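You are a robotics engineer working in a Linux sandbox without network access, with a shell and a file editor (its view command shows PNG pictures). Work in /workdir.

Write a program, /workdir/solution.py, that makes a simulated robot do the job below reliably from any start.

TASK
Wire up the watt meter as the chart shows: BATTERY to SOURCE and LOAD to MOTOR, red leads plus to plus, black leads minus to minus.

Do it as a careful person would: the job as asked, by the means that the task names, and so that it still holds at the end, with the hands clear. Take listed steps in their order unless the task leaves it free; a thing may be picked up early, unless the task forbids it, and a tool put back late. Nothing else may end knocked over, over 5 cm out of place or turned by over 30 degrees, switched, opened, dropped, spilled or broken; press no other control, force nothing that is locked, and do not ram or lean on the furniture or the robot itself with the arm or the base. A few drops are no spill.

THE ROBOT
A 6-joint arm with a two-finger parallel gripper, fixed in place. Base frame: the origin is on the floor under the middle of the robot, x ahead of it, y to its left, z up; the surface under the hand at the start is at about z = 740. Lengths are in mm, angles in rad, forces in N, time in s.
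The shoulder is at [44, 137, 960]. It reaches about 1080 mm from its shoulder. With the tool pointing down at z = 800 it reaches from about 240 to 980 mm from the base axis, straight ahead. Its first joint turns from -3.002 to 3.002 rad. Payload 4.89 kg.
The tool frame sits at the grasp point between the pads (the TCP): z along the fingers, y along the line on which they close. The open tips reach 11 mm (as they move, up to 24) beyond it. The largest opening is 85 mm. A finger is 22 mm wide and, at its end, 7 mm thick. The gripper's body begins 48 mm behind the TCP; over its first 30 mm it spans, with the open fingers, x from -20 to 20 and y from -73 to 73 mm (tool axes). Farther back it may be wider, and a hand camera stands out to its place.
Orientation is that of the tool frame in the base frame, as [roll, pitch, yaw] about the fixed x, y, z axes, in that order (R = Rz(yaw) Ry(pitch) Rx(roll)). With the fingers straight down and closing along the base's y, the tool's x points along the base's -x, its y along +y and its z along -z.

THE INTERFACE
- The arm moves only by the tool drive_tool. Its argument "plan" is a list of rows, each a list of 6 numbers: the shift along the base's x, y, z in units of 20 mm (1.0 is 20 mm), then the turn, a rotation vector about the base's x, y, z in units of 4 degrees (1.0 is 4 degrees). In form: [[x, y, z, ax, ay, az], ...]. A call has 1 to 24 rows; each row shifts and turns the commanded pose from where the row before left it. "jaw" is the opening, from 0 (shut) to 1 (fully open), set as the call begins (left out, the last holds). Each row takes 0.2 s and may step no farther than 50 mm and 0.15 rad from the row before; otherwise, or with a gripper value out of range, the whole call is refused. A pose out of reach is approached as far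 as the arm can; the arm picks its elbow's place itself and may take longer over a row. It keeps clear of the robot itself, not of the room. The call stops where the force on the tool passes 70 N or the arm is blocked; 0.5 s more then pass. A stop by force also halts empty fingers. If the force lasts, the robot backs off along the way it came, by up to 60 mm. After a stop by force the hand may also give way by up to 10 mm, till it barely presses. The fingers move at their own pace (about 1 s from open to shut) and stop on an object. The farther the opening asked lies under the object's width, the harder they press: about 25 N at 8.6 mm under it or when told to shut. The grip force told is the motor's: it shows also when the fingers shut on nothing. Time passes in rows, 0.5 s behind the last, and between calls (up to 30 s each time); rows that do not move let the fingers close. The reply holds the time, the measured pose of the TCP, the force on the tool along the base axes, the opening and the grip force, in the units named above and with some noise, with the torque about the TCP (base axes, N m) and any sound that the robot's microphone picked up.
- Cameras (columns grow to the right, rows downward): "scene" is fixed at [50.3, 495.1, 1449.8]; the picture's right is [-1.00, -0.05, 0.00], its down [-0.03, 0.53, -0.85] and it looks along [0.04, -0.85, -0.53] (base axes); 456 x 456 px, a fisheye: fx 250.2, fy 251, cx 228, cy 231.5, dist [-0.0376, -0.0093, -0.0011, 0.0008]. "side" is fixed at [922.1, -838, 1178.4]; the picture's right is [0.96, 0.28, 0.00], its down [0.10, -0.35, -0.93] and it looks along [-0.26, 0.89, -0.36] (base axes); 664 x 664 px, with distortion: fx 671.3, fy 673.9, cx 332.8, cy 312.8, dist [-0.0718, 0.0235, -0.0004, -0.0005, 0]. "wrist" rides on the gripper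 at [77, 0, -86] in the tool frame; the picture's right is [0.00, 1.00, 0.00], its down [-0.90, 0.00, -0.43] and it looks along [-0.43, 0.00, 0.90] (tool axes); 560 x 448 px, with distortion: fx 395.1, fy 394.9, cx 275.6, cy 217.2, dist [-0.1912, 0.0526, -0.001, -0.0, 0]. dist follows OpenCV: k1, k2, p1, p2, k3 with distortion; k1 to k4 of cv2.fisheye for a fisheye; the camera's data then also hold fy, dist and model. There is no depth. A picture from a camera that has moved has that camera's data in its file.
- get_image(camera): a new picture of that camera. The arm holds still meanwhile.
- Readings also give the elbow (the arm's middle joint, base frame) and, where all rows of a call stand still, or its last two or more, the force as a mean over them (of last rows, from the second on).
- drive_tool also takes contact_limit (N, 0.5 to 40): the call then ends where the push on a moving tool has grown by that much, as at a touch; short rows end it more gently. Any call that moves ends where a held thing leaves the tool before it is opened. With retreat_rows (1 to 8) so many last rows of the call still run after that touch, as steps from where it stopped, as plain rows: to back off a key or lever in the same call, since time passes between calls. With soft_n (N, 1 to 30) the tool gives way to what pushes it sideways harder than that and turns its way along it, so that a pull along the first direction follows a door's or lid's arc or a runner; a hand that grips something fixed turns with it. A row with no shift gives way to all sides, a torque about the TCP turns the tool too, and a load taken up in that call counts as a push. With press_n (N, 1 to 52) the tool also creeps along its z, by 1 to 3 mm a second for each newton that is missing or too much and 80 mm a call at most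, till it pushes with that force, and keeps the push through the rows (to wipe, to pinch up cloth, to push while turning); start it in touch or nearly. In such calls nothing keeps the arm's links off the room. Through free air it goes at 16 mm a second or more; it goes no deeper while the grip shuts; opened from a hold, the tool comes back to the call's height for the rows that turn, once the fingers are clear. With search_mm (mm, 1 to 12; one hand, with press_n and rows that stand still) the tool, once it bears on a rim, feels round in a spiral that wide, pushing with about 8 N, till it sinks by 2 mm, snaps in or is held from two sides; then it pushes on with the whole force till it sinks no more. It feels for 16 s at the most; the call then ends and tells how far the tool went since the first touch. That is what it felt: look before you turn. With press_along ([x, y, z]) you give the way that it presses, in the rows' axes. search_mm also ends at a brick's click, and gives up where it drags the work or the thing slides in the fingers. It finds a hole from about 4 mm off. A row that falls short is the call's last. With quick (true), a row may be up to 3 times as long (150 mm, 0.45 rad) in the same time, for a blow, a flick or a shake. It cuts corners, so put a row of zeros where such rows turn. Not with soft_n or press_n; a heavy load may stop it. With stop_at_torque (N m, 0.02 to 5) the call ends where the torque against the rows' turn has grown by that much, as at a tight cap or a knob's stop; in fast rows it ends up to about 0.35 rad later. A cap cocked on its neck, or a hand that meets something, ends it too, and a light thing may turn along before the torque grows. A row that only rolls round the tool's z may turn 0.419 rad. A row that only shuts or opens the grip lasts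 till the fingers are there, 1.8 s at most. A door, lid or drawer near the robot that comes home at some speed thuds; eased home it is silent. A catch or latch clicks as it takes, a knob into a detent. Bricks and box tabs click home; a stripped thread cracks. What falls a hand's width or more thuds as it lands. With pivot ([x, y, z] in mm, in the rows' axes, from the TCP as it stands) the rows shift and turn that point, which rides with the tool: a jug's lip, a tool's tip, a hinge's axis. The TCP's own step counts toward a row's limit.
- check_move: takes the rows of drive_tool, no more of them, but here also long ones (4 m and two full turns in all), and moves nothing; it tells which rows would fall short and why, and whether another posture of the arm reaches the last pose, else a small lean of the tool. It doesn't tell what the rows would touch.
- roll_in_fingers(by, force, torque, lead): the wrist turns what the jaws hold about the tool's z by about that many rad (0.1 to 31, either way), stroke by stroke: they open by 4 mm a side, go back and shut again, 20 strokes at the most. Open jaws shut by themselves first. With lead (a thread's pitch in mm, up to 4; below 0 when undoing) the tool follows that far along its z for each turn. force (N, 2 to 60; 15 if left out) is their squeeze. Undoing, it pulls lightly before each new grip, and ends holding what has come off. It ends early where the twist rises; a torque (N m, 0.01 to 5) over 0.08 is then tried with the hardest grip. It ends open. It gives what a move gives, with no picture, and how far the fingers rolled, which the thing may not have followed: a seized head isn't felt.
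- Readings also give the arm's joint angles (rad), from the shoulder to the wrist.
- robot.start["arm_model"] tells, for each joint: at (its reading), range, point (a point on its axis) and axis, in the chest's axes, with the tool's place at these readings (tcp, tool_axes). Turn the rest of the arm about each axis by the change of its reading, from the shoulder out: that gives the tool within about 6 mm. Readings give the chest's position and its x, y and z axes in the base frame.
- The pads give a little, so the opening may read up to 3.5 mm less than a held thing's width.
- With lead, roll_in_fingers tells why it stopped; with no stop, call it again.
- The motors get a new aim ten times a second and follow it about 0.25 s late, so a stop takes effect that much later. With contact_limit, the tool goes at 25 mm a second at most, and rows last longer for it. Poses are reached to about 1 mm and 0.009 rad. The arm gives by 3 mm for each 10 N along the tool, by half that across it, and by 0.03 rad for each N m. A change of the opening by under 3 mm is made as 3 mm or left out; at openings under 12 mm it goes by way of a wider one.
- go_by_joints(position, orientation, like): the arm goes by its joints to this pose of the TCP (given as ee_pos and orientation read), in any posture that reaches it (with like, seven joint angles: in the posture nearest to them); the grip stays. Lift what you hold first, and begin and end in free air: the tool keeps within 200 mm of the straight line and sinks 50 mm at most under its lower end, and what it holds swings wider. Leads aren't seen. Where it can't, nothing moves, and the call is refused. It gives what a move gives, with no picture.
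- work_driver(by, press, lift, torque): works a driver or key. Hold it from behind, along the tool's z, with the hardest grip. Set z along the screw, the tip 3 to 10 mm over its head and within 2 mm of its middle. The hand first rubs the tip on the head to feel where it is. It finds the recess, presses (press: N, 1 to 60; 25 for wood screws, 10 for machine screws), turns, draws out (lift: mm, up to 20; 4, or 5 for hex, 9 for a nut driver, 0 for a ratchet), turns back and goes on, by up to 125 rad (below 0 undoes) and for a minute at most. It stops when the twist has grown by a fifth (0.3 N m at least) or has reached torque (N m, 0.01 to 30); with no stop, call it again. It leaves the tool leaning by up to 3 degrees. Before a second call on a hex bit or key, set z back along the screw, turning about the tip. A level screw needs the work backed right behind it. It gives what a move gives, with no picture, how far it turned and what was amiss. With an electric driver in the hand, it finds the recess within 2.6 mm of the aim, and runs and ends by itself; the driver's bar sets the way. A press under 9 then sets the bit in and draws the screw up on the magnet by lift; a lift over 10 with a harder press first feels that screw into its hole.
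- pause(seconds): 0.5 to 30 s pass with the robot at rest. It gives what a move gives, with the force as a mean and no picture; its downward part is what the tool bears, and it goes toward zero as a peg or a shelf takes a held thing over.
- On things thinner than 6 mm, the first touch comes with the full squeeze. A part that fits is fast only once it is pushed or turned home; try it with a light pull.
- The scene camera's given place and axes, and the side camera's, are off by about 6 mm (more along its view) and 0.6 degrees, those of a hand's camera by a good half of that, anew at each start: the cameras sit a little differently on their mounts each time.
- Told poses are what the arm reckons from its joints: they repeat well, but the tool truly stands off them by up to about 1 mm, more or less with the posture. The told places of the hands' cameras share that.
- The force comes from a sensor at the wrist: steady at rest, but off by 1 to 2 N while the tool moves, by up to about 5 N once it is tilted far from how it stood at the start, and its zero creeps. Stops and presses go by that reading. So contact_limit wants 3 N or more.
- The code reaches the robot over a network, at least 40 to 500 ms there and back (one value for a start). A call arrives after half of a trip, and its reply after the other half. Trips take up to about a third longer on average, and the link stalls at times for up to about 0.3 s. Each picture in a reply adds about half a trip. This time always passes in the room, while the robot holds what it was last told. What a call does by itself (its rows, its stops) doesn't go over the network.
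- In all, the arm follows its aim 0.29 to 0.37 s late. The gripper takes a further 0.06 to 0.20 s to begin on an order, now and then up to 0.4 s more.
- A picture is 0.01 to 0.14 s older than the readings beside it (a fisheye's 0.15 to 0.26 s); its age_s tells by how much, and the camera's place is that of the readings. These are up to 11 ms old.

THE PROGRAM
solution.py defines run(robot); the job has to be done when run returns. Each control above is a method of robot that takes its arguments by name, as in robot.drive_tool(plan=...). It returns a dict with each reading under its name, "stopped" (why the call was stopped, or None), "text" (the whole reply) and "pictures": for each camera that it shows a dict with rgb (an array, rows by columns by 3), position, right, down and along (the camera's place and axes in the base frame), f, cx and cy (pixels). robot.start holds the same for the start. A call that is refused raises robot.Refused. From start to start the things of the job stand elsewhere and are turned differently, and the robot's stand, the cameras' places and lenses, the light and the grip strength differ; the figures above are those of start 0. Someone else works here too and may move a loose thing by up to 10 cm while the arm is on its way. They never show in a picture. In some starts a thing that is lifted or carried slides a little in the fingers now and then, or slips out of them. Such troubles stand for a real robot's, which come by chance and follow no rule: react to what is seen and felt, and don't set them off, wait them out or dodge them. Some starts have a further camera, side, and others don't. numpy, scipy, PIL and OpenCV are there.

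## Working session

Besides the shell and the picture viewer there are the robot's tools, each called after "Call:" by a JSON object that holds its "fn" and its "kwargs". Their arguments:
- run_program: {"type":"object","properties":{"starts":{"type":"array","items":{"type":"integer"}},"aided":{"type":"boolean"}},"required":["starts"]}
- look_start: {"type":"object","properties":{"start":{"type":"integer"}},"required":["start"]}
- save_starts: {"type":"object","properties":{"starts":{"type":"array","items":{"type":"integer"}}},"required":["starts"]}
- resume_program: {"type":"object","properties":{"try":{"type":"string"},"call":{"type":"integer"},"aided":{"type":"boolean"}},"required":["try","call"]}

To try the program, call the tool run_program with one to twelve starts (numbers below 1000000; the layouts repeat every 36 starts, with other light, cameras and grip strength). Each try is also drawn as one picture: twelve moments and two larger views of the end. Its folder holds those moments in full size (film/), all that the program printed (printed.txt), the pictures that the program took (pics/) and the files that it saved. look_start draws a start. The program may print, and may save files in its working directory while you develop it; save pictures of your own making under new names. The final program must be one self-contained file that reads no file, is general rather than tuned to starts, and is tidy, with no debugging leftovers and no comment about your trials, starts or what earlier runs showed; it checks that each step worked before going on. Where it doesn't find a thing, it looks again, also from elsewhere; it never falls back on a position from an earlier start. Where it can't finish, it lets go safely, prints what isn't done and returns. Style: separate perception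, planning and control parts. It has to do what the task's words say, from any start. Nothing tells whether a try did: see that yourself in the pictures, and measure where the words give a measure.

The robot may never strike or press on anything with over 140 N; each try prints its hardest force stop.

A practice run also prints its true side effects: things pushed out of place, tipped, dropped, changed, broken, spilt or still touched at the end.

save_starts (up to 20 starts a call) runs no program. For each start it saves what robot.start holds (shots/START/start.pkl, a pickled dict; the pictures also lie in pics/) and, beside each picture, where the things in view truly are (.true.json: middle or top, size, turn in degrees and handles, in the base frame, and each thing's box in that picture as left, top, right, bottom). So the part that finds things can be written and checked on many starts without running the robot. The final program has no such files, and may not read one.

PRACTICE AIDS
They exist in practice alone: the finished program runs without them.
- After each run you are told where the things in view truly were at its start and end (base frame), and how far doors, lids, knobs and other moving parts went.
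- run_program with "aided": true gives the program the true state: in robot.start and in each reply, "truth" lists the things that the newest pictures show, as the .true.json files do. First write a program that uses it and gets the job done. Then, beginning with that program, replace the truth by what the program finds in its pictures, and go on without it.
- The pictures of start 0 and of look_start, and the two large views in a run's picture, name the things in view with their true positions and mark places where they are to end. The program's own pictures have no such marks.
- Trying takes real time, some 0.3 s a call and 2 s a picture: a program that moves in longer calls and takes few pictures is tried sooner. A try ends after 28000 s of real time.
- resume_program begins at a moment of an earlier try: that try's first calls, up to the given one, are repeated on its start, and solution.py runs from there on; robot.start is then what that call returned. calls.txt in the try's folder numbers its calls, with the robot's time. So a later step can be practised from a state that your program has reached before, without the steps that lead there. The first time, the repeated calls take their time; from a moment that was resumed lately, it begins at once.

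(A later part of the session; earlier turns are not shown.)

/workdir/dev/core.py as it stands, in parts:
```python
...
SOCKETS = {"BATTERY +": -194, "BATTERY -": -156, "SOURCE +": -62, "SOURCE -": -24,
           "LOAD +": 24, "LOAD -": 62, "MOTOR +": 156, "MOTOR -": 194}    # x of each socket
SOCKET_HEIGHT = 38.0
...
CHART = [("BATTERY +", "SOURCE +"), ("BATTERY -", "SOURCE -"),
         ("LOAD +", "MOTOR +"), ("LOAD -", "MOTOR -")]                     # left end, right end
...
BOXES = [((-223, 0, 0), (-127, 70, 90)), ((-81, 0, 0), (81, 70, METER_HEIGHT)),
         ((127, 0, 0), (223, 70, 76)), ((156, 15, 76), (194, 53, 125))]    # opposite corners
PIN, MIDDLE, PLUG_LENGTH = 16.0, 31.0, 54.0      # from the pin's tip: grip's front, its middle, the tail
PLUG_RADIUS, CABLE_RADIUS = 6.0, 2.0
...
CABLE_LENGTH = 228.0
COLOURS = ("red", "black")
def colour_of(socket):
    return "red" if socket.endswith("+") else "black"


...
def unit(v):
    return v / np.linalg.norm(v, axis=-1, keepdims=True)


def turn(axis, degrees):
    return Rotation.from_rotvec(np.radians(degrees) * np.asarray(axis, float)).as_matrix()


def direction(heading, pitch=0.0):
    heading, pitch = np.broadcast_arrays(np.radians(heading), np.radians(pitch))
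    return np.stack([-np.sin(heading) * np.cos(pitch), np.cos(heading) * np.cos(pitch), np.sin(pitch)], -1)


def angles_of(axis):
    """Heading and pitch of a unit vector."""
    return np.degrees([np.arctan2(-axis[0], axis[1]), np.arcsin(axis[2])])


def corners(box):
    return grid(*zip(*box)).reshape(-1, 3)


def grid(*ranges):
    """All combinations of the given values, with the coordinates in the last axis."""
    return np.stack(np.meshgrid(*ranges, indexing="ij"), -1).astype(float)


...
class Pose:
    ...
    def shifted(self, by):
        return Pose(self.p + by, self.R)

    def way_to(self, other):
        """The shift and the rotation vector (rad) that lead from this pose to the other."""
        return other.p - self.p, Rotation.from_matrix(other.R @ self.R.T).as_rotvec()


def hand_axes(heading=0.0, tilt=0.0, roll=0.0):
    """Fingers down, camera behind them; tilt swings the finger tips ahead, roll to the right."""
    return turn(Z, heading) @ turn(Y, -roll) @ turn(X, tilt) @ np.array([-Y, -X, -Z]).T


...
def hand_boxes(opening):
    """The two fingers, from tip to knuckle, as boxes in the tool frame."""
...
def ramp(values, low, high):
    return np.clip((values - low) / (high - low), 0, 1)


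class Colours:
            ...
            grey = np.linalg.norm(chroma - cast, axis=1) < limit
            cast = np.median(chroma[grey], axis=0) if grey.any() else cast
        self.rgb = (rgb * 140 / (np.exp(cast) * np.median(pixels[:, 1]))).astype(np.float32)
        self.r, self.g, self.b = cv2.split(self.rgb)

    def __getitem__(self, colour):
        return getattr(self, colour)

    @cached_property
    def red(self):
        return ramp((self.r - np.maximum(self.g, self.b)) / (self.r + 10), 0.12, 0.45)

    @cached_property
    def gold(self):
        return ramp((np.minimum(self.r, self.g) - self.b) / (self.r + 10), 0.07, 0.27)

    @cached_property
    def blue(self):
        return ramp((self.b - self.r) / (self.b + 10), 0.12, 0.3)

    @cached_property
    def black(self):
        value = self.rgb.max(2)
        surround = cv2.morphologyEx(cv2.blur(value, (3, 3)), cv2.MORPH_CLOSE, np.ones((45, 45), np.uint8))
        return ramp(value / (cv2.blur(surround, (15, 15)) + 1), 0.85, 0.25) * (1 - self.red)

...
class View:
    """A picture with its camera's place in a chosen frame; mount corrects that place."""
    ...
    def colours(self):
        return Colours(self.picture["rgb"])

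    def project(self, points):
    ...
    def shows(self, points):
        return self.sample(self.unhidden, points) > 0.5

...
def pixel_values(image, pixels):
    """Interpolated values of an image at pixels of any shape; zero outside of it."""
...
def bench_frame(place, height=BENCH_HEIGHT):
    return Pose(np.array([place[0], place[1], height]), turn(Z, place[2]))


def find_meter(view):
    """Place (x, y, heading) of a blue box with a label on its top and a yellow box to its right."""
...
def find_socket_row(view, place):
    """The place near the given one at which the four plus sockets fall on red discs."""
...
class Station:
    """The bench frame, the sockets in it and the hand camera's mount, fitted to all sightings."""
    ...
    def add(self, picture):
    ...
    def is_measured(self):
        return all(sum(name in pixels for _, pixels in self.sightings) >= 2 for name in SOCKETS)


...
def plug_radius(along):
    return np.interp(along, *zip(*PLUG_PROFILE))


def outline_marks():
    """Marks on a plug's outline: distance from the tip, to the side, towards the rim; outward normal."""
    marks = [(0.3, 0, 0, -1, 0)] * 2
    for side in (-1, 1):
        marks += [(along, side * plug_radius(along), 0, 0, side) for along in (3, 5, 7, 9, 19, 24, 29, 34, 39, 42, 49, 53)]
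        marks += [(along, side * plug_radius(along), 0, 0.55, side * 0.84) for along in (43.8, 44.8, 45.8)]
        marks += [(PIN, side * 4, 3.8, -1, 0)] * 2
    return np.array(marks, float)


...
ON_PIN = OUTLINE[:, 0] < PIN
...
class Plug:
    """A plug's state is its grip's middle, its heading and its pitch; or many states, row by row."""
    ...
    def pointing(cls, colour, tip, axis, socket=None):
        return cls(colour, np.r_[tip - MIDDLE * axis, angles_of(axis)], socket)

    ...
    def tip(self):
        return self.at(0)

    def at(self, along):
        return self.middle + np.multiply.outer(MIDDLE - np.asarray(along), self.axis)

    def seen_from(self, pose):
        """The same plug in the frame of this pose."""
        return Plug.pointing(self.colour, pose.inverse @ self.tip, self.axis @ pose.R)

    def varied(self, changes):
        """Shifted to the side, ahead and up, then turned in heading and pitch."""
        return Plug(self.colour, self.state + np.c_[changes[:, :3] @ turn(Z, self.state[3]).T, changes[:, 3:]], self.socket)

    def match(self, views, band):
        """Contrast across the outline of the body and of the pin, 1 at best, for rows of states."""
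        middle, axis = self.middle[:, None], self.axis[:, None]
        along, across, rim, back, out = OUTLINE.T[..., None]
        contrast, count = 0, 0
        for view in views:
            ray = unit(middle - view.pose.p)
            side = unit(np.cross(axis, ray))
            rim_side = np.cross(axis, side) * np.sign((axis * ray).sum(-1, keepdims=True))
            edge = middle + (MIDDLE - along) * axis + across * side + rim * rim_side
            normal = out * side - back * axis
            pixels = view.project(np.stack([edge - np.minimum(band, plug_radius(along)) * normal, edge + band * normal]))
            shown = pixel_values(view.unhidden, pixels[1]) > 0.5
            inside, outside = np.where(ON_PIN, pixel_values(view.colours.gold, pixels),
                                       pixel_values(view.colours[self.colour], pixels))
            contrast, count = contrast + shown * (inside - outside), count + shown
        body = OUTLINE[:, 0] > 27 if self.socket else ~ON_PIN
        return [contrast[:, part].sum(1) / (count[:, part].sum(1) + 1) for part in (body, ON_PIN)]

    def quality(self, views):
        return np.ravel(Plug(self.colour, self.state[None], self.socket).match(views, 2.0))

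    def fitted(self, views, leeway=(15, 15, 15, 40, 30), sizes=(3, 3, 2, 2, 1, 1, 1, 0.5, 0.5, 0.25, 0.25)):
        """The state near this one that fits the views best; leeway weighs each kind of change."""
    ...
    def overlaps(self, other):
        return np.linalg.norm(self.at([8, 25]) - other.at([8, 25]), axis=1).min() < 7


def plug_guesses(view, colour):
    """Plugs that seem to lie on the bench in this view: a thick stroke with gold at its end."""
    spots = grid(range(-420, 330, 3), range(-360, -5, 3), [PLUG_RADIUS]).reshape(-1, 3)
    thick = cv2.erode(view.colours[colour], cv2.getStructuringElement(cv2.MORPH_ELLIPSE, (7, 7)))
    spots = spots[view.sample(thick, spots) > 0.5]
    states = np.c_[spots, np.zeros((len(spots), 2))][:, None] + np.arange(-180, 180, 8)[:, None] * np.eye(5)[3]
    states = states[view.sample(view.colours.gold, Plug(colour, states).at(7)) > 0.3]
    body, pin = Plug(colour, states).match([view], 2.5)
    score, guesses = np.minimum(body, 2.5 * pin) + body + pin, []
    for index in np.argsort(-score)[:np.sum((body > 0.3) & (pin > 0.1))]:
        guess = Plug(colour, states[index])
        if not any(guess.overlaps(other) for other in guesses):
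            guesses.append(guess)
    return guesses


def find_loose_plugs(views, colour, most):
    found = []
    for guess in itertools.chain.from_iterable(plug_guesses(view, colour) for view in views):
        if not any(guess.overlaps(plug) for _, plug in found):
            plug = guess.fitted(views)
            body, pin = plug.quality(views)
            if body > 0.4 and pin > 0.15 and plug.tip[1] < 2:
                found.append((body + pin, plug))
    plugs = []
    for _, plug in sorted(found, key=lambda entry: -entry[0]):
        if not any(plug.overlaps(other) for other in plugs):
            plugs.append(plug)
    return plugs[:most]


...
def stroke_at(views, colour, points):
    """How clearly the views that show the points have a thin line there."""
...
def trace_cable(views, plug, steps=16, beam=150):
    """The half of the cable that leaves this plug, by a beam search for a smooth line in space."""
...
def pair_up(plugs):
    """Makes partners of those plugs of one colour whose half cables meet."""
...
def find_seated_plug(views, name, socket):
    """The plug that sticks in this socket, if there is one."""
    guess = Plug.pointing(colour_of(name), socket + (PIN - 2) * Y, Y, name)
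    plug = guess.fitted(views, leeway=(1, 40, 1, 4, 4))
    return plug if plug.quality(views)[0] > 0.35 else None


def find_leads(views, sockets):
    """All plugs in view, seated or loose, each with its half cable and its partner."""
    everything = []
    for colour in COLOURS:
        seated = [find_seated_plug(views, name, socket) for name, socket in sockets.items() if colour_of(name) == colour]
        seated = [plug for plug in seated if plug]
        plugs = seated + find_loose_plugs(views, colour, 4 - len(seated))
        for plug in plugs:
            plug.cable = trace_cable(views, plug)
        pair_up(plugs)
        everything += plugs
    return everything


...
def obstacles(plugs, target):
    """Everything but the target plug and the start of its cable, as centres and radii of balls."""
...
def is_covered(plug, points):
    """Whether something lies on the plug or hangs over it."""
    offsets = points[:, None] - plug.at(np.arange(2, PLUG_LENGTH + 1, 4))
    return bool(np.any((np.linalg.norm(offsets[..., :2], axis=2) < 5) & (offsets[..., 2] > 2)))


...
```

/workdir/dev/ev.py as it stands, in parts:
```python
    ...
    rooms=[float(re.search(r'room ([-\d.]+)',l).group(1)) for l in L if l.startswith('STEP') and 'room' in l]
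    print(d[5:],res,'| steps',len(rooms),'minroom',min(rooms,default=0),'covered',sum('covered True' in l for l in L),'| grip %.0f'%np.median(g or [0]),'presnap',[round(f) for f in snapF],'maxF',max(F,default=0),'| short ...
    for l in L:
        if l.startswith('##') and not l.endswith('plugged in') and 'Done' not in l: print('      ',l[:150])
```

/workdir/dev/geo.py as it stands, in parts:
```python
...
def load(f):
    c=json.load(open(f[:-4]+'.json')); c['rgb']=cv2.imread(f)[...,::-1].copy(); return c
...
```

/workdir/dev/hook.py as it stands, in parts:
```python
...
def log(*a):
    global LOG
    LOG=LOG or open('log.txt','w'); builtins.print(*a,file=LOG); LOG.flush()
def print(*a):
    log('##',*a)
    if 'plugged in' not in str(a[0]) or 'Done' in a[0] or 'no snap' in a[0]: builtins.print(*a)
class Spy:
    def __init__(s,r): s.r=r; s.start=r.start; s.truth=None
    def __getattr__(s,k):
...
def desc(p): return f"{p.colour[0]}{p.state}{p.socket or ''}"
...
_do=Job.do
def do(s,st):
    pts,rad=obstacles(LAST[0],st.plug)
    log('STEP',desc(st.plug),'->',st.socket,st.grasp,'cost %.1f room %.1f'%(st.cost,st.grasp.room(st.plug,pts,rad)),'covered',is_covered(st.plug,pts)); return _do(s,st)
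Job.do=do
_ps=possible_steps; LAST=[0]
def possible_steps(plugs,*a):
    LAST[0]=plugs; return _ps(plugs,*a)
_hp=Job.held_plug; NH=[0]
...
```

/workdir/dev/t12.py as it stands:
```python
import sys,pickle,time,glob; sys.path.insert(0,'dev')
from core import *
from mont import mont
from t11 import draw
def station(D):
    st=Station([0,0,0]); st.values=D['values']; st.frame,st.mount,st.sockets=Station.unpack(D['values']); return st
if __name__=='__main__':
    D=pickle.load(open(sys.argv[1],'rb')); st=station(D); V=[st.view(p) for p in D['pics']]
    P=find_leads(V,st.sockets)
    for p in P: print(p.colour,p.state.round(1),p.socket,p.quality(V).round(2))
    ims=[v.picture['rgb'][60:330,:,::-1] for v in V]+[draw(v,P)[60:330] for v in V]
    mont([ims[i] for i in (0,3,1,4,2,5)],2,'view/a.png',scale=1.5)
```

```bash
cd /workdir && cp -r src src_v1 && python3 - <<'E'
import re
def sub(f,a,b):
    s=open(f).read(); assert s.count(a)==1,(f,a,s.count(a)); open(f,'w').write(s.replace(a,b))
sub('src/10_view.py','''    @cached_property
    def strokes(self):
        """Thin lines, for each colour of lead."""
        return {colour: ramp(self[colour] - cv2.GaussianBlur(self[colour], (0, 0), 4), 0.05, 0.6) for colour in COLOURS}
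''','''    @cached_property
    def near_red(self):
        return cv2.dilate(ramp(self.red, 0.6, 0.9), np.ones((3, 3), np.uint8))

    @cached_property
    def strokes(self):
        """Thin lines, for each colour of lead."""
        return {colour: ramp(self[colour] - cv2.GaussianBlur(self[colour], (0, 0), 4), 0.05, 0.6)
                for colour in COLOURS}
''')
sub('src/30_plugs.py','''            shown = pixel_values(view.unhidden, pixels[1]) > 0.5
''','''            shown = pixel_values(view.unhidden, pixels[1]) > 0.5
            if self.colour == "black":
                shown &= ON_PIN | (pixel_values(view.colours.near_red, pixels).max(0) < 0.3)
''')
sub('src/30_plugs.py','''            pixels = view.project(np.stack([edge - np.minimum(band, plug_radius(along)) * normal, edge + band * normal]))
''','''            inward = np.minimum(band, plug_radius(along))
            pixels = view.project(np.stack([edge - inward * normal, edge + band * normal]))
''')
sub('src/30_plugs.py','''        marks += [(along, side * plug_radius(along), 0, 0, side) for along in (3, 5, 7, 9, 19, 24, 29, 34, 39, 42, 49, 53)]
''','''        marks += [(along, side * plug_radius(along), 0, 0, side)
                  for along in (3, 5, 7, 9, 19, 24, 29, 34, 39, 42, 49, 53)]
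''')
sub('src/30_plugs.py','''        return Plug(self.colour, self.state + np.c_[changes[:, :3] @ turn(Z, self.state[3]).T, changes[:, 3:]], self.socket)
''','''        shifts = changes[:, :3] @ turn(Z, self.state[3]).T
        return Plug(self.colour, self.state + np.c_[shifts, changes[:, 3:]], self.socket)
''')
sub('src/30_plugs.py','''    def seen_from(self, pose):''','''    def place_at(self, along):
        """Point, heading and pitch of the lead this far from the pin's tip, on the plug or on its cable."""
        if along <= PLUG_LENGTH:
            return self.at(along), *self.state[3:]
        index = round((along - PLUG_LENGTH) / (CABLE_LENGTH / 2) * (len(self.cable) - 1))
        heading, _ = angles_of(unit(self.cable[index - 1] - self.cable[index + 1]))
        return np.r_[self.cable[index, :2], max(PLUG_RADIUS, self.cable[index, 2] - 10)], heading, 0.0

    def seen_from(self, pose):''')
sub('src/30_plugs.py','''range(-420, 330, 3), range(-360, -5, 3)''','''range(-420, 420, 3), range(-400, -5, 3)''')
sub('src/30_plugs.py','''def find_loose_plugs(views, colour, most):
    found = []''','''def find_loose_plugs(views, colour):
    """The plugs of this colour that lie about, the clearest first."""
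    found = []''')
sub('src/30_plugs.py','''            if body > 0.4 and pin > 0.15 and plug.tip[1] < 2:''','''            if body > 0.25 and pin > 0.15 and body + pin / 2 > 0.55 and plug.tip[1] < 2:''')
sub('src/30_plugs.py','''    return plugs[:most]''','''    return plugs''')
sub('src/35_cables.py','''        seated = [find_seated_plug(views, name, socket) for name, socket in sockets.items() if colour_of(name) == colour]
        seated = [plug for plug in seated if plug]
        plugs = seated + find_loose_plugs(views, colour, 4 - len(seated))
        for plug in plugs:
            plug.cable = trace_cable(views, plug)
        pair_up(plugs)
        everything += plugs
    return everything
''','''        plugs = [find_seated_plug(views, name, sockets[name]) for name in SOCKETS if colour_of(name) == colour]
        plugs = [plug for plug in plugs if plug] + find_loose_plugs(views, colour)
        for plug in plugs:
            plug.cable = trace_cable(views, plug)
        plugs = [plug for plug in plugs if plug.socket or stroke_at(views, colour, plug.cable).mean() > 0.35][:4]
        pair_up(plugs)
        everything += plugs
    return everything
''')
E
cat > src/40_plan.py <<'E'
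# ======================================================================================
# Planning: grasps
# ======================================================================================

TILT = 10.0          # keeps the knuckles off the boxes
GRIP_DEPTH = 20.0    # a held plug's axis crosses the tool's z this far beyond the TCP
ROLLS = (0, 8, 16, 24)       # leaning towards the robot lengthens its reach
HAND_BODY = [((-22, -55, -80), (22, 55, -32)), ((-42, -42, -220), (42, 42, -80)), ((40, -35, -125), (105, 35, -62))]


@dataclass
class Balls:
    """Things in the way, as centres and radii."""
    centres: np.ndarray
    radii: np.ndarray

    @classmethod
    def filling(cls, boxes):
        cells = [grid(*(np.linspace(low, high, int(high - low) // 8 + 1) for low, high in zip(*box))) for box in boxes]
        return cls(np.vstack([points.reshape(-1, 3) for points in cells]), np.zeros(1))

    @classmethod
    def along_leads(cls, plugs):
        along = np.arange(2, PLUG_LENGTH, 3)
        centres, radii = [[0, 0, -1e3]], [0]
        for plug in plugs:
            cable = np.vstack([plug.cable, (plug.cable[1:] + plug.cable[:-1]) / 2])
            centres += [*plug.at(along), *cable]
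            radii += [*plug_radius(along), *[CABLE_RADIUS] * len(cable)]
        return cls(np.array(centres, float), np.array(radii, float))

    def cover(self, plug):
        """Whether one of them lies on the plug or hangs over it."""
        offsets = self.centres[:, None] - plug.at(np.arange(2, 47, 4))
        return bool(np.any((np.linalg.norm(offsets[..., :2], axis=2) < 5) & (offsets[..., 2] > 2)))


SOLIDS = Balls.filling(BOXES)


@dataclass(frozen=True)
class Grasp:
    along: float = 33.0      # the middle of the pads, from the pin's tip; beyond the tail it is on the cable
    opening: float = 24.0
    aside: float = 0.0       # the lead's offset from the middle between the open fingers
    roll: float = 0.0

    def pose(self, plug):
        point, heading, pitch = plug.place_at(self.along)
        axes = hand_axes(heading, TILT + pitch, self.roll)
        return Pose(point - axes @ [0, self.aside, GRIP_DEPTH], axes)

    def room(self, plug, balls, shift=0):
        """Least distance between the hand, with the gap between its fingers, and the balls."""
        fingers = [(low * (1, 0, 1) - high * Y, high) for low, high in hand_boxes(self.opening) if low[1] > 0]
        local = self.pose(plug).shifted(shift).inverse @ balls.centres
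        beyond = np.array([np.maximum(low - local, local - high) for low, high in np.array(fingers + HAND_BODY)])
        return (np.linalg.norm(np.maximum(beyond, 0), axis=2) + np.minimum(beyond.max(2), 0) - balls.radii).min()

    def cost(self, plug, leads, shift=0):
        if self.room(plug, SOLIDS, shift) < 2:
            return np.inf
        oddness = abs(self.along - 33) / (3 if self.along < PLUG_LENGTH else 15) + abs(self.aside) / 3
        return oddness + (24 - self.opening) / 3 + self.roll / 8 + 3 * max(0, 3 - self.room(plug, leads, shift))


LOOSE_GRASPS = [Grasp(along, opening, aside)
                for along in (33, 30, 37) for opening, aside in ((24, 0), (24, 3), (24, -3), (18, 0))]
SEATED_GRASPS = [Grasp(opening=20, roll=roll) for roll in ROLLS]
CABLE_GRASPS = [Grasp(along, 20) for along in (75, 90, 110, 135)]


def aiming_pose(held, tip, roll):
    """The tool's pose that puts the tip of a held plug (tool frame) there, pointing into the boxes.

    It errs towards a raised tip, since a plug that points down jams in its socket.
    """
    _, pitch = angles_of(hand_axes(0, TILT) @ held.axis)
    axes = hand_axes(0, np.clip(TILT + 2.2 - pitch, TILT - 4, TILT + 15), roll)
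    return Pose(tip - axes @ held.tip, axes)


# ======================================================================================
# Planning: what to do next
# ======================================================================================

OTHER_END = {one: other for pair in CHART for one, other in (pair, pair[::-1])}
HOME_DEPTH = 13.3    # a pin that is seen to stick in less deep hasn't snapped in


@dataclass
class Step:
    """Takes a plug to a socket or pushes it home there; or, with a shift, drags it by its cable."""
    plug: Plug
    grasp: Grasp
    cost: float
    socket: str = None
    shift: np.ndarray = None

    def poses(self):
        pose = self.grasp.pose(self.plug)
        if self.plug.socket:
            return pose @ Pose(-65 * Z), pose, pose.shifted(12 * Y + 15 * X)
        return pose @ Pose(-65 * Z), pose, pose.shifted(0 if self.shift is None else self.shift)


def is_home(plug):
    return plug.socket is not None and plug.tip[1] > HOME_DEPTH


def open_connections(plugs):
    """The connections of the chart that aren't made."""
    made = {(plug.socket, plug.partner.socket) for plug in plugs
            if plug.partner and is_home(plug) and is_home(plug.partner)}
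    return [pair for pair in CHART if pair not in made]


def socket_for(plug, plugs):
    """Where a plug belongs, or None while that can't be told."""
    partner = plug.partner
    taken = {other.socket for other in plugs if other is not plug}
    if partner is None:
        return plug.socket
    if partner.socket:
        return None if OTHER_END[partner.socket] in taken else OTHER_END[partner.socket]
    if plug.socket and OTHER_END[plug.socket] not in taken:
        return plug.socket
    pairs = [pair for pair in CHART if colour_of(pair[0]) == plug.colour and not taken & set(pair)]
    if not pairs:
        return None
    others = [other.middle[0] for other in plugs if other.colour == plug.colour and other not in (plug, partner)]
    left_lead = (plug.middle[0] + partner.middle[0]) / 2 < (np.mean(others) if others else 0)
    left_end = np.cross(plug.axis + partner.axis, plug.middle - partner.middle)[2] > 0
    return pairs[0 if left_lead else -1][0 if left_end else 1]


def order_cost(plug, socket, plugs):
    """Finish a lead before the next is begun, and so that no loose plug ends up under a lead's arch."""
    if plug.partner.socket:
        return -8
    here, there = SOCKETS[socket], SOCKETS[OTHER_END[socket]]
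    sweep = np.radians(range(0, 181, 10))
    arch = np.c_[(here + there) / 2 + (here - there) / 2 * np.cos(sweep), -45 - 80 * np.sin(sweep)]
    buried = sum(np.linalg.norm(arch - other.middle[:2], axis=1).min() < 25
                 for other in plugs if not other.socket and other not in (plug, plug.partner))
    enclosed = next(name for name, x in SOCKETS.items() if min(here, there) < x < max(here, there))
    outer_end = abs(SOCKETS[enclosed] - here) < abs(SOCKETS[enclosed] - there)
    beside_arch = any(other.socket == enclosed for other in plugs)
    return 2 * buried + outer_end * (12 if beside_arch else 2) + abs(plug.state[3]) / 40 - plug.middle[1] / 40


def has_slack(plug, grasp, shift):
    """Whether the cable lets the grasped point go that far from a seated other end."""
    if not (plug.partner and plug.partner.socket):
        return True
    point, heading, _ = plug.place_at(grasp.along)
    span = point + shift - 20 * direction(heading) - plug.partner.at(PLUG_LENGTH + 20)
    return np.linalg.norm(span) + 50 < CABLE_LENGTH + PLUG_LENGTH - grasp.along


def drag_steps(plug, plugs, cost):
    """Ways to pull a plug into the open by its cable."""
    leads = Balls.along_leads([other for other in plugs if other is not plug])
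    others = Balls.along_leads([other for other in plugs if other not in (plug, plug.partner)])
    grasps = [(grasp, grasp.cost(plug, leads)) for grasp in CABLE_GRASPS]
    for angle, length in itertools.product(range(-90, 91, 30), (35, 55, 80)):
        shift = -length * direction(plug.state[3] + angle)
        moved = Plug(plug.colour, plug.state + np.r_[shift, 0, 0])
        if abs(moved.middle[0]) > 270 or moved.middle[1] < -240 or Grasp().room(moved, SOLIDS) < 5:
            continue
        outcome = length / 40 + 20 * others.cover(moved) + max(0, 15 - Grasp().room(moved, others)) / 2
        for grasp, effort in grasps:
            if has_slack(plug, grasp, shift) and grasp.room(plug, SOLIDS, shift) > 2:
                brushing = max(0, 3 - min(grasp.room(plug, others, part * shift) for part in (0.3, 0.6, 1)))
                yield Step(plug, grasp, cost + effort + outcome + brushing, shift=shift)


def steps_for(plug, plugs):
    socket = socket_for(plug, plugs)
    leads = Balls.along_leads([other for other in plugs if other is not plug])
    if plug.socket:
        if socket and not (socket == plug.socket and is_home(plug)):
            cost = -10 if socket == plug.socket else 40
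            yield from (Step(plug, grasp, cost + grasp.cost(plug, leads), socket) for grasp in SEATED_GRASPS)
    elif socket:
        cost = order_cost(plug, socket, plugs)
        hindrance = 30 * leads.cover(plug)
        yield from (Step(plug, grasp, cost + hindrance + grasp.cost(plug, leads), socket) for grasp in LOOSE_GRASPS)
        yield from drag_steps(plug, plugs, cost + 9)
    else:
        yield from drag_steps(plug, plugs, 50)


def possible_steps(plugs, tried):
    """The ways to go on, the most promising first; what was tried at the same spot before counts less."""
    steps = [step for plug in plugs for step in steps_for(plug, plugs) if np.isfinite(step.cost)]
    for step, earlier in itertools.product(steps, tried):
        if step.plug.overlaps(earlier.plug) and (step.shift is None) == (earlier.shift is None):
            step.cost += 15 if step.grasp == earlier.grasp else 5
    return sorted(steps, key=lambda step: step.cost)


E
cat > src/50_arm.py <<'E'
# ======================================================================================
# Control: the arm
# ======================================================================================

class Arm:
    """Moves the tool and takes pictures; poses and forces are in the frame that is set."""

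    def __init__(self, robot):
        self.robot, self.reading, self.frame = robot, robot.start, Pose()
        self.camera = self.pose.inverse @ View(robot.start["pictures"]["wrist"]).pose
        self.snapped = False

    @property
    def pose(self):
        axes = Rotation.from_euler("xyz", self.reading["orientation"]).as_matrix()
        return self.frame.inverse @ Pose(np.array(self.reading["ee_pos"], float), axes)

    @property
    def force(self):
        return np.array(self.reading["force"], float) @ self.frame.R

    @property
    def opening(self):
        return self.reading["grip_width"]

    def picture(self):
        """A picture of the hand camera, with the corners of the fingers that it shows."""
        fingers = [self.frame @ self.pose @ corners(box) for box in hand_boxes(self.opening)]
        return dict(self.robot.get_image(camera="wrist")["pictures"]["wrist"], fingers=fingers)

    def rows(self, poses, step=40.0, turn_step=0.12):
        rows = []
        for start, end in zip([self.pose, *poses], poses):
            shift, spin = (self.frame @ start).way_to(self.frame @ end)
            count = int(max(np.linalg.norm(shift) / step, np.linalg.norm(spin) / turn_step)) + 1
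            rows += [(np.r_[shift / 20, np.degrees(spin) / 4] / count).tolist()] * count
        return rows

    def can_reach(self, *poses):
        return not self.robot.check_move(plan=self.rows(poses, 500, 1.0)).get("would fall short")

    def drive(self, rows, **options):
        """Runs the rows; False if something stopped them."""
        for first in range(0, len(rows), 24):
            self.reading = self.robot.drive_tool(plan=rows[first:first + 24], **options)
            self.snapped |= "snap" in str(self.reading.get("heard"))
            if self.reading["stopped"]:
                return False
        return True

    def go(self, *poses, step=40.0, **options):
        """Goes through the poses in straight lines and comes to rest; True if the last one was reached."""
        if not self.drive(self.rows([*poses, poses[-1]], step), **options):
            return False
        shift, spin = self.pose.way_to(poses[-1])
        return np.linalg.norm(shift) < 8 and np.linalg.norm(spin) < 0.06

    def shift(self, by, step=40.0, **options):
        return self.drive(self.rows([self.pose.shifted(by)], step), **options)

    def swing(self, pivot, rotation):
        """Turns the tool about a point."""
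        turned = Pose(pivot + rotation @ (self.pose.p - pivot), rotation @ self.pose.R)
        return self.drive(self.rows([turned], turn_step=0.02))

    def set_jaws(self, opening):
        self.drive([[0.0] * 6], jaw=min(opening / 85, 1.0))

    def looking_from(self, place, heading=0.0, tilt=0.0, roll=0.0):
        axes = hand_axes(heading, tilt, roll)
        return Pose(np.asarray(place, float) - axes @ self.camera.p, axes)

    def looking_at(self, target, distance, heading=0.0, tilt=0.0):
        line_of_sight = hand_axes(heading, tilt) @ self.camera.R @ Z
        return self.looking_from(target - distance * line_of_sight, heading, tilt)


E
cat > src/60_job.py <<'E'
# ======================================================================================
# Control: the job
# ======================================================================================

SEARCH_AZIMUTHS = (0, 35, 70, 35, 0, -35, -70)
SOCKET_LOOKS = ((-110, 330, -15, 10), (-175, 210, 30, 15), (-110, 210, -35, 15), (0, 200, 0, 25),
                (90, 210, 35, 15), (150, 210, -35, 20))            # x looked at, distance, heading, tilt
SURVEY_LOOKS = ((-180, -155, 420, -12, 0), (-45, -155, 420, -12, 3), (90, -155, 420, -12, 10))
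FURTHER_LOOKS = ((-200, -290, 360, -12, 0), (-40, -290, 360, -12, 0), (120, -290, 360, -12, 10))
CARRY_HEIGHT = 60.0
STANDOFF = 58.0      # of a held pin from its socket, while it is looked at
GIVE = 0.3           # mm that the arm yields per N
WIGGLE = ((X, 3), (X, -6), (X, 3), (Z, 2), (Z, -4), (Z, 2))
MOST_STEPS = 24


class Setback(Exception):
    """A step didn't work out; a new look tells how to go on."""


class Job:
    def __init__(self, robot):
        self.robot, self.arm, self.station = robot, Arm(robot), None
        self.open = CHART     # the connections not yet seen to be made
        self.tried = []       # earlier steps
        self.trail = []       # poses that a held plug has come through

    # ---- looking

    def look(self):
        return self.station.view(self.arm.picture())

    def meter_guesses(self):
        for picture in sorted(self.robot.start["pictures"].values(), key=lambda picture: -picture["f"]):
            yield find_meter(View(picture))
        for azimuth in SEARCH_AZIMUTHS:
            self.arm.frame = Pose()
            self.arm.go(Pose(turn(Z, azimuth) @ [560, 0, 1110], hand_axes(azimuth - 90, 10)))
            yield find_meter(View(self.arm.picture()))

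    def measure_station(self):
        arm = self.arm
        for guess in filter(lambda place: place is not None, self.meter_guesses()):
            arm.frame = bench_frame(guess)
            arm.go(arm.looking_from([0, -170, 420]))
            view = View(arm.picture())
            place = find_meter(view)
            place = find_socket_row(view, guess if place is None else place)
            if place is None:
                continue
            self.station = Station(place)
            self.station.add(view.picture)
            for x, distance, heading, tilt in SOCKET_LOOKS:
                arm.frame = self.station.frame
                arm.go(arm.looking_at(x * X + SOCKET_HEIGHT * Z, distance, heading, tilt))
                self.station.add(arm.picture())
            arm.frame = self.station.frame
            if self.station.is_measured():
                return True
        return False

    def survey(self):
        """The plugs, from a row of views; from a second row as well if a lead isn't seen whole."""
        arm, views = self.arm, []
        for looks in (SURVEY_LOOKS, FURTHER_LOOKS):
            for *place, tilt, roll in sorted(looks, reverse=bool(arm.pose.p[0] > -45)):
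                arm.go(arm.looking_from(place, 0, tilt, roll), jaw=1.0)
                views.append(self.look())
            plugs = find_leads(views, self.station.sockets)
            if sum(plug.partner is not None for plug in plugs) == len(SOCKETS):
                break
        self.open = open_connections(plugs)
        return plugs

    def plug_below(self, plug):
        """The plug under the hand, as a close picture shows it."""
        view = self.look()
        if plug.middle[2] < PLUG_RADIUS + 2 and abs(plug.state[4]) < 6:
            plug = Plug(plug.colour, plug.state * (1, 1, 0, 1, 0) + (0, 0, PLUG_RADIUS, 0, 0))
        seen = plug.fitted([view], leeway=(15, 15, 0.3, 40, 1))
        if seen.quality([view])[0] < 0.3 or np.linalg.norm(seen.tip - plug.tip) > 8:
            raise Setback("the plug has moved")
        return seen

    def held_plug(self, expected):
        """The plug in the fingers, in the tool frame, as a new picture shows it."""
        view, pose = self.look(), self.arm.pose
        plug = expected.seen_from(pose.inverse).fitted([view], leeway=(6, 6, 1.5, 4, 20))
        if min(plug.quality([view])) < 0.2:
            raise Setback("the plug isn't seen in the fingers")
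        return plug.seen_from(pose)

    # ---- handling

    def travel(self, *poses, **options):
        if not self.arm.go(*poses, **options):
            raise Setback(self.arm.reading["stopped"] or "a pose is out of reach")

    def holds_plug(self):
        return 8.5 < self.arm.opening < 13.5

    def check_hold(self):
        if not self.holds_plug():
            raise Setback("the fingers don't hold the plug alone")

    def hover(self, step):
        self.travel(step.poses()[0], jaw=step.grasp.opening / 85)

    def take_hold(self, pose):
        arm = self.arm
        self.travel(pose @ Pose(-55 * Z), step=15)
        self.travel(pose @ Pose(-10 * Z), step=5, contact_limit=5)
        arm.go(pose @ Pose(1.5 * Z), step=1.2, contact_limit=3)
        if (pose.inverse @ arm.pose).p[2] < -3:
            raise Setback("something lies under the fingers")
        arm.set_jaws(0)
        arm.snapped = False

    def pick_up(self, step):
        """Returns the plug in the tool frame."""
        self.hover(step)
        plug = step.plug if step.plug.socket else self.plug_below(step.plug)
        self.take_hold(step.grasp.pose(plug))
        self.check_hold()
        held = plug.seen_from(self.arm.pose)
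        return Plug.pointing(held.colour, held.tip * (1, 0, 1), unit(held.axis * (1, 0, 1)))

    def pull_out(self):
        self.travel(self.arm.pose.shifted(-30 * Y), step=2, contact_limit=35)
        self.check_hold()

    def carry(self, held, socket):
        """Brings the held plug in front of the socket; returns the roll with which the arm reaches it."""
        arm = self.arm
        deepest = socket + (PIN + 8) * Y + 15 * X
        roll = next((roll for roll in ROLLS if arm.can_reach(aiming_pose(held, deepest, roll))), ROLLS[-1])
        middle = arm.pose @ held.middle
        ahead = aiming_pose(held, socket - STANDOFF * Y, roll)
        for pose in (arm.pose.shifted(8 * Z), arm.pose.shifted([0, min(0, -60 - middle[1]), CARRY_HEIGHT - middle[2]]),
                     ahead.shifted((CARRY_HEIGHT - SOCKET_HEIGHT) * Z), ahead):
            self.trail.append(arm.pose)
            self.travel(pose, step=12, contact_limit=8)
            self.check_hold()
        self.trail.append(arm.pose)
        return roll

    def insert(self, held, socket, roll):
        """Sets the pin into the hole; returns the plug as it then sits in the fingers."""
        arm = self.arm
        for rise in (0, 3, -3, 6):
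            held = self.held_plug(held)
            aim = socket + rise * Z
            self.travel(aiming_pose(held, aim - 7 * Y, roll), step=5, contact_limit=8)
            self.check_hold()
            arm.go(aiming_pose(held, aim + 8 * Y, roll), step=1.2, contact_limit=12)
            self.check_hold()
            if (arm.pose @ held.tip)[1] > 2.5:
                self.trail.clear()
                return held
            self.travel(aiming_pose(held, socket - STANDOFF * Y, roll), step=12)
        raise Setback("the pin doesn't find the hole")

    def pushing_moves(self, held, socket):
        """Pushes bit by bit, up to a light and then up to a firm force, with a wiggle at each."""
        arm = self.arm
        for limit in (18, 32):
            while -arm.force[1] < limit and (arm.pose @ held.tip)[1] < PIN + 2:
                yield arm.shift(2 * Y, step=1.1)
            for axis, angle in WIGGLE:
                yield arm.swing(socket, turn(axis, angle))

    def push_home(self, held, socket):
        arm, moves = self.arm, self.pushing_moves(held, socket)
        while not arm.snapped and self.holds_plug() and next(moves, False):
            pass
        arm.shift(GIVE * min(arm.force[1], 0) * Y)
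        if not arm.snapped:
            raise Setback("the plug hasn't snapped in")

    def plug_in(self, step):
        socket = self.station.sockets[step.socket]
        held = self.pick_up(step)
        if step.plug.socket != step.socket:
            if step.plug.socket:
                self.pull_out()
            held = self.insert(held, socket, self.carry(held, socket))
        self.push_home(held, socket)

    def drag(self, step):
        arm = self.arm
        self.hover(step)
        self.take_hold(step.grasp.pose(step.plug))
        if not 1 < arm.opening < 6:
            raise Setback("the fingers don't hold the cable alone")
        self.travel(arm.pose.shifted(2 * Z), arm.pose.shifted(step.shift + 2 * Z), step=5, contact_limit=5)

    def let_go(self):
        """Opens the fingers and lifts the hand; a plug that is still in the air is first put back."""
        arm = self.arm
        if self.trail and arm.opening > 2:
            arm.go(*reversed(self.trail), step=12, contact_limit=8)
        self.trail.clear()
        arm.set_jaws(max(22, arm.opening + 4))
        if arm.pose.p[2] < 120:
            above = arm.pose @ Pose(-80 * Z)
            if not arm.go(above, step=5, contact_limit=8):
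                arm.set_jaws(10)
                arm.go(above, step=5)

    # ---- the whole

    def next_step(self, plugs):
        steps = possible_steps(plugs, self.tried)
        return next((step for step in steps[:80] if self.arm.can_reach(*step.poses())), None)

    def do(self, step):
        name = step.socket or f"dragging a {step.plug.colour} plug clear"
        self.tried.append(step)
        try:
            self.plug_in(step) if step.socket else self.drag(step)
            print(f"{name}: done")
        except (Setback, self.robot.Refused) as trouble:
            print(f"{name}: {trouble}")
        finally:
            self.let_go()

    def wire_up(self):
        if not self.measure_station():
            print("The meter and its sockets weren't found.")
            return
        plugs = self.survey()
        for _ in range(MOST_STEPS):
            if not self.open:
                return
            step = self.next_step(plugs)
            if step:
                self.do(step)
            plugs = self.survey()


def run(robot):
    job = Job(robot)
    try:
        job.wire_up()
    except robot.Refused as refusal:
        print(f"The robot refused a move: {refusal}")
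    for one, other in job.open:
        print(f"Not done: the {colour_of(one)} lead from {one} to {other}.")
    if not job.open:
        print("All four leads are plugged in as the chart shows.")
E
python3 - <<'E'
s=open('/workdir/dev/hook.py').read()
s=s.replace("""    if 'plugged in' not in str(a[0]) or 'Done' in a[0] or 'no snap' in a[0]: builtins.print(*a)""","""    if not str(a[0]).endswith('done') and 'Not done' in a[0] or 'All four' in a[0]: builtins.print(*a)""")
s=s.replace("""s.start=r.start; s.truth=None""","""s.start=r.start; s.truth=None; s.Refused=r.Refused""")
s=s.replace("""    pts,rad=obstacles(LAST[0],st.plug)
    log('STEP',desc(st.plug),'->',st.socket,st.grasp,'cost %.1f room %.1f'%(st.cost,st.grasp.room(st.plug,pts,rad)),'covered',is_covered(st.plug,pts)); return _do(s,st)""",
"""    B=Balls.along_leads([p for p in LAST[0] if p is not st.plug])
    log('STEP',desc(st.plug),'->',st.socket or 'DRAG %s'%st.shift,tuple(vars(st.grasp).values()),'cost %.1f room %.1f'%(st.cost,st.grasp.room(st.plug,B)),'covered',B.cover(st.plug),'call',CALLS[0]); return _do(s,st)""")
s=s.replace("""    LAST[0]=plugs; return _ps(plugs,*a)""","""    LAST[0]=plugs; t=time.process_time(); r=_ps(plugs,*a); log('   plan cpu %.1f'%(time.process_time()-t),len(r)); return r""")
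s+='''_sw=Arm.swing
def sw(s,*a):
    log('   WIGGLE'); return _sw(s,*a)
Arm.swing=sw
'''
open('/workdir/dev/hook.py','w').write(s)
s=open('/workdir/dev/ev.py').read()
s=s.replace("not l.endswith('plugged in') and 'Done' not in l","not l.endswith(': done') and 'All four' not in l")
s=s.replace("'| short',","'wig',sum('WIGGLE' in l for l in L),'drags',sum('DRAG' in l for l in L),'looks',sum(l.startswith('   held') for l in L),'| short',")
s=s.replace("""snapF.append(-float(re.search(r'F \\[ *[-\\d.]+ +([-\\d.]+) ',L[i-1]).group(1)))""","""snapF.append(-float(re.search(r'F \\[ *[-\\d.]+ +([-\\d.]+) ',L[i-1] if 'F [' in L[i-1] else L[i-2]).group(1)))""")
open('/workdir/dev/ev.py','w').write(s)
E
dev/build.sh dev/hook.py && cat > dev/t16.py <<'E'
import sys,pickle,time,glob; sys.path.insert(0,'dev')
from core import *
from t12 import station
np.set_printoptions(suppress=True,precision=1,linewidth=200)
for f in sys.argv[1:]:
    D=pickle.load(open(f,'rb')); st=station(D); V=[st.view(p) for p in D['pics']]
    t=time.time(); P=find_leads(V,st.sockets); t1=time.time(); S=possible_steps(P,[]); t2=time.time()
    print(f[5:],len(P),'paired',sum(p.partner is not None for p in P),'t %.1f %.1f'%(t1-t,t2-t1),'minq %.2f'%min(p.quality(V)[0] for p in P),'minstroke %.2f'%min(stroke_at(V,p.colour,p.cable).mean() for p in P),*[(s.plug.colour[0],s.plug.state[[0,1,3]],s.socket or s.shift,s.grasp.along,round(float(s.cost),1)) for s in S[:1]])
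E
python3 dev/t16.py runs/011_start0/s*.pkl runs/011_start24/s*.pkl runs/011_start28/s*.pkl
```

```text
011_start0/s01.pkl 8 paired 8 t 2.9 3.2 minq 0.51 minstroke 0.79 ('r', array([-168.7,  -55.1,    2.1]), 'SOURCE +', 33, 1.4)
011_start0/s02.pkl 8 paired 8 t 2.6 2.6 minq 0.38 minstroke 0.80 ('r', array([-187.2,  -86.7,   52.6]), 'BATTERY +', 33, -8.0)
011_start0/s03.pkl 8 paired 8 t 2.5 2.3 minq 0.49 minstroke 0.80 ('b', array([162.7, -90.8,  11.4]), 'LOAD -', 33, 4.6)
011_start0/s04.pkl 8 paired 8 t 2.3 1.8 minq 0.51 minstroke 0.80 ('b', array([192.8, -90. , -55.8]), 'MOTOR -', 33, -8.0)
011_start0/s05.pkl 8 paired 8 t 2.7 1.6 minq 0.50 minstroke 0.80 ('r', array([ 38.6, -94.5, -29.1]), 'LOAD +', 33, 15.1)
011_start0/s06.pkl 8 paired 8 t 2.6 1.1 minq 0.50 minstroke 0.79 ('r', array([ 114.2, -111.9,  -57.5]), array([-46.4, -29.6,  -0. ]), 75, 6.5)
011_start0/s07.pkl 8 paired 8 t 2.5 0.6 minq 0.71 minstroke 0.79 ('b', array([ -62. , -129.6,  -87.1]), 'SOURCE -', 33, -8.0)
011_start0/s08.pkl 8 paired 8 t 2.3 0.3 minq 0.70 minstroke 0.78 ('r', array([ 113.1, -112.7,  -57.6]), array([-46.5, -29.5,  -0. ]), 75, 6.5)
011_start0/s09.pkl 8 paired 8 t 2.2 0.3 minq 0.73 minstroke 0.80 ('r', array([ 116.6, -113.5,  -63.1]), array([ -1.9, -34.9,  -0. ]), 75, 6.0)
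011_start0/s10.pkl 8 paired 8 t 2.2 0.3 minq 0.73 minstroke 0.86 ('r', array([143.6, -68. , -34.1]), array([-31.5, -15.3,  -0. ]), 110, 20.4)
011_start0/s11.pkl 8 paired 8 t 2.5 0.0 minq 0.74 minstroke 0.83
011_start24/s01.pkl 8 paired 8 t 2.3 3.4 minq 0.59 minstroke 0.77 ('r', array([172.2, -47.9,   3.4]), 'MOTOR +', 33, 1.3)
011_start24/s02.pkl 8 paired 8 t 2.1 2.7 minq 0.50 minstroke 0.80 ('r', array([100.4, -48.1,   1.5]), 'LOAD +', 33, -8.0)
011_start24/s03.pkl 8 paired 8 t 2.2 2.3 minq 0.62 minstroke 0.82 ('r', array([-142.5,  -56. ,   13.9]), 'SOURCE +', 33, 1.7)
011_start24/s04.pkl 8 paired 8 t 2.0 1.8 minq 0.62 minstroke 0.83 ('r', array([-187.8,  -75.6,   47.8]), 'BATTERY +', 33, -8.0)
011_start24/s05.pkl 8 paired 8 t 1.9 1.6 minq 0.62 minstroke 0.83 ('b', array([ -4. , -72.4,  -3.4]), 'BATTERY -', 33, 1.9)
011_start24/s06.pkl 8 paired 8 t 2.1 1.0 minq 0.60 minstroke 0.77 ('b', array([ -3.7, -72.2,  -3.4]), 'BATTERY -', 33, 1.9)
011_start24/s07.pkl 8 paired 8 t 1.7 0.8 minq 0.66 minstroke 0.78 ('b', array([ -4.2, -72.4,  -3.4]), 'BATTERY -', 33, 1.9)
011_start24/s08.pkl 8 paired 8 t 1.8 0.3 minq 0.72 minstroke 0.78 ('b', array([ -16.4, -105.3,  -65.5]), 'SOURCE -', 33, -8.0)
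011_start24/s09.pkl 8 paired 8 t 1.8 0.0 minq 0.73 minstroke 0.80
011_start28/s01.pkl 8 paired 8 t 2.1 3.2 minq 0.63 minstroke 0.76 ('r', array([-59. , -51.3,  -0.2]), 'SOURCE +', 33, 3.3)
011_start28/s02.pkl 8 paired 8 t 2.0 2.8 minq 0.63 minstroke 0.82 ('r', array([-127.1,  -44.3,    5.2]), 'BATTERY +', 33, -8.0)
011_start28/s03.pkl 8 paired 8 t 2.3 2.4 minq 0.63 minstroke 0.86 ('b', array([145.8, -99.3, -21.2]), 'LOAD -', 33, 5.0)
011_start28/s04.pkl 8 paired 8 t 2.0 1.9 minq 0.68 minstroke 0.82 ('b', array([ 196.1, -116.1,  -68.6]), 'MOTOR -', 33, -8.0)
011_start28/s05.pkl 8 paired 8 t 2.1 1.6 minq 0.69 minstroke 0.86 ('r', array([ 35.2, -91.2, -34.8]), 'LOAD +', 33, 15.1)
011_start28/s06.pkl 8 paired 8 t 1.7 1.0 minq 0.60 minstroke 0.80 ('r', array([ 113.1, -111. ,  -57.5]), array([-46.4, -29.6,  -0. ]), 75, 6.5)
011_start28/s07.pkl 8 paired 8 t 1.9 0.5 minq 0.68 minstroke 0.80 ('b', array([ -23.2, -106.7,  -63. ]), array([-19.1, -29.4,  -0. ]), 75, 6.0)
011_start28/s08.pkl 8 paired 8 t 1.7 0.3 minq 0.70 minstroke 0.80 ('r', array([ 113.5, -111. ,  -57.5]), array([-46.4, -29.6,  -0. ]), 75, 6.5)
011_start28/s09.pkl 8 paired 8 t 1.9 0.3 minq 0.69 minstroke 0.81 ('r', array([ 113.9, -110.8,  -57.5]), array([-46.4, -29.6,  -0. ]), 75, 6.5)
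011_start28/s10.pkl 8 paired 8 t 2.0 0.2 minq 0.68 minstroke 0.76 ('r', array([ 113.8, -110.7,  -61.9]), array([ -1.1, -35. ,  -0. ]), 75, 6.0)
011_start28/s11.pkl 8 paired 8 t 1.8 0.2 minq 0.69 minstroke 0.80 ('r', array([145.4, -75.9, -38.5]), array([-27.4,  21.8,  -0. ]), 110, 18.0)
011_start28/s12.pkl 8 paired 8 t 1.9 0.3 minq 0.69 minstroke 0.84 ('r', array([148.2, -71.7, -41.5]), 'MOTOR +', 30, -4.0)
011_start28/s13.pkl 8 paired 8 t 1.8 0.0 minq 0.67 minstroke 0.84
```

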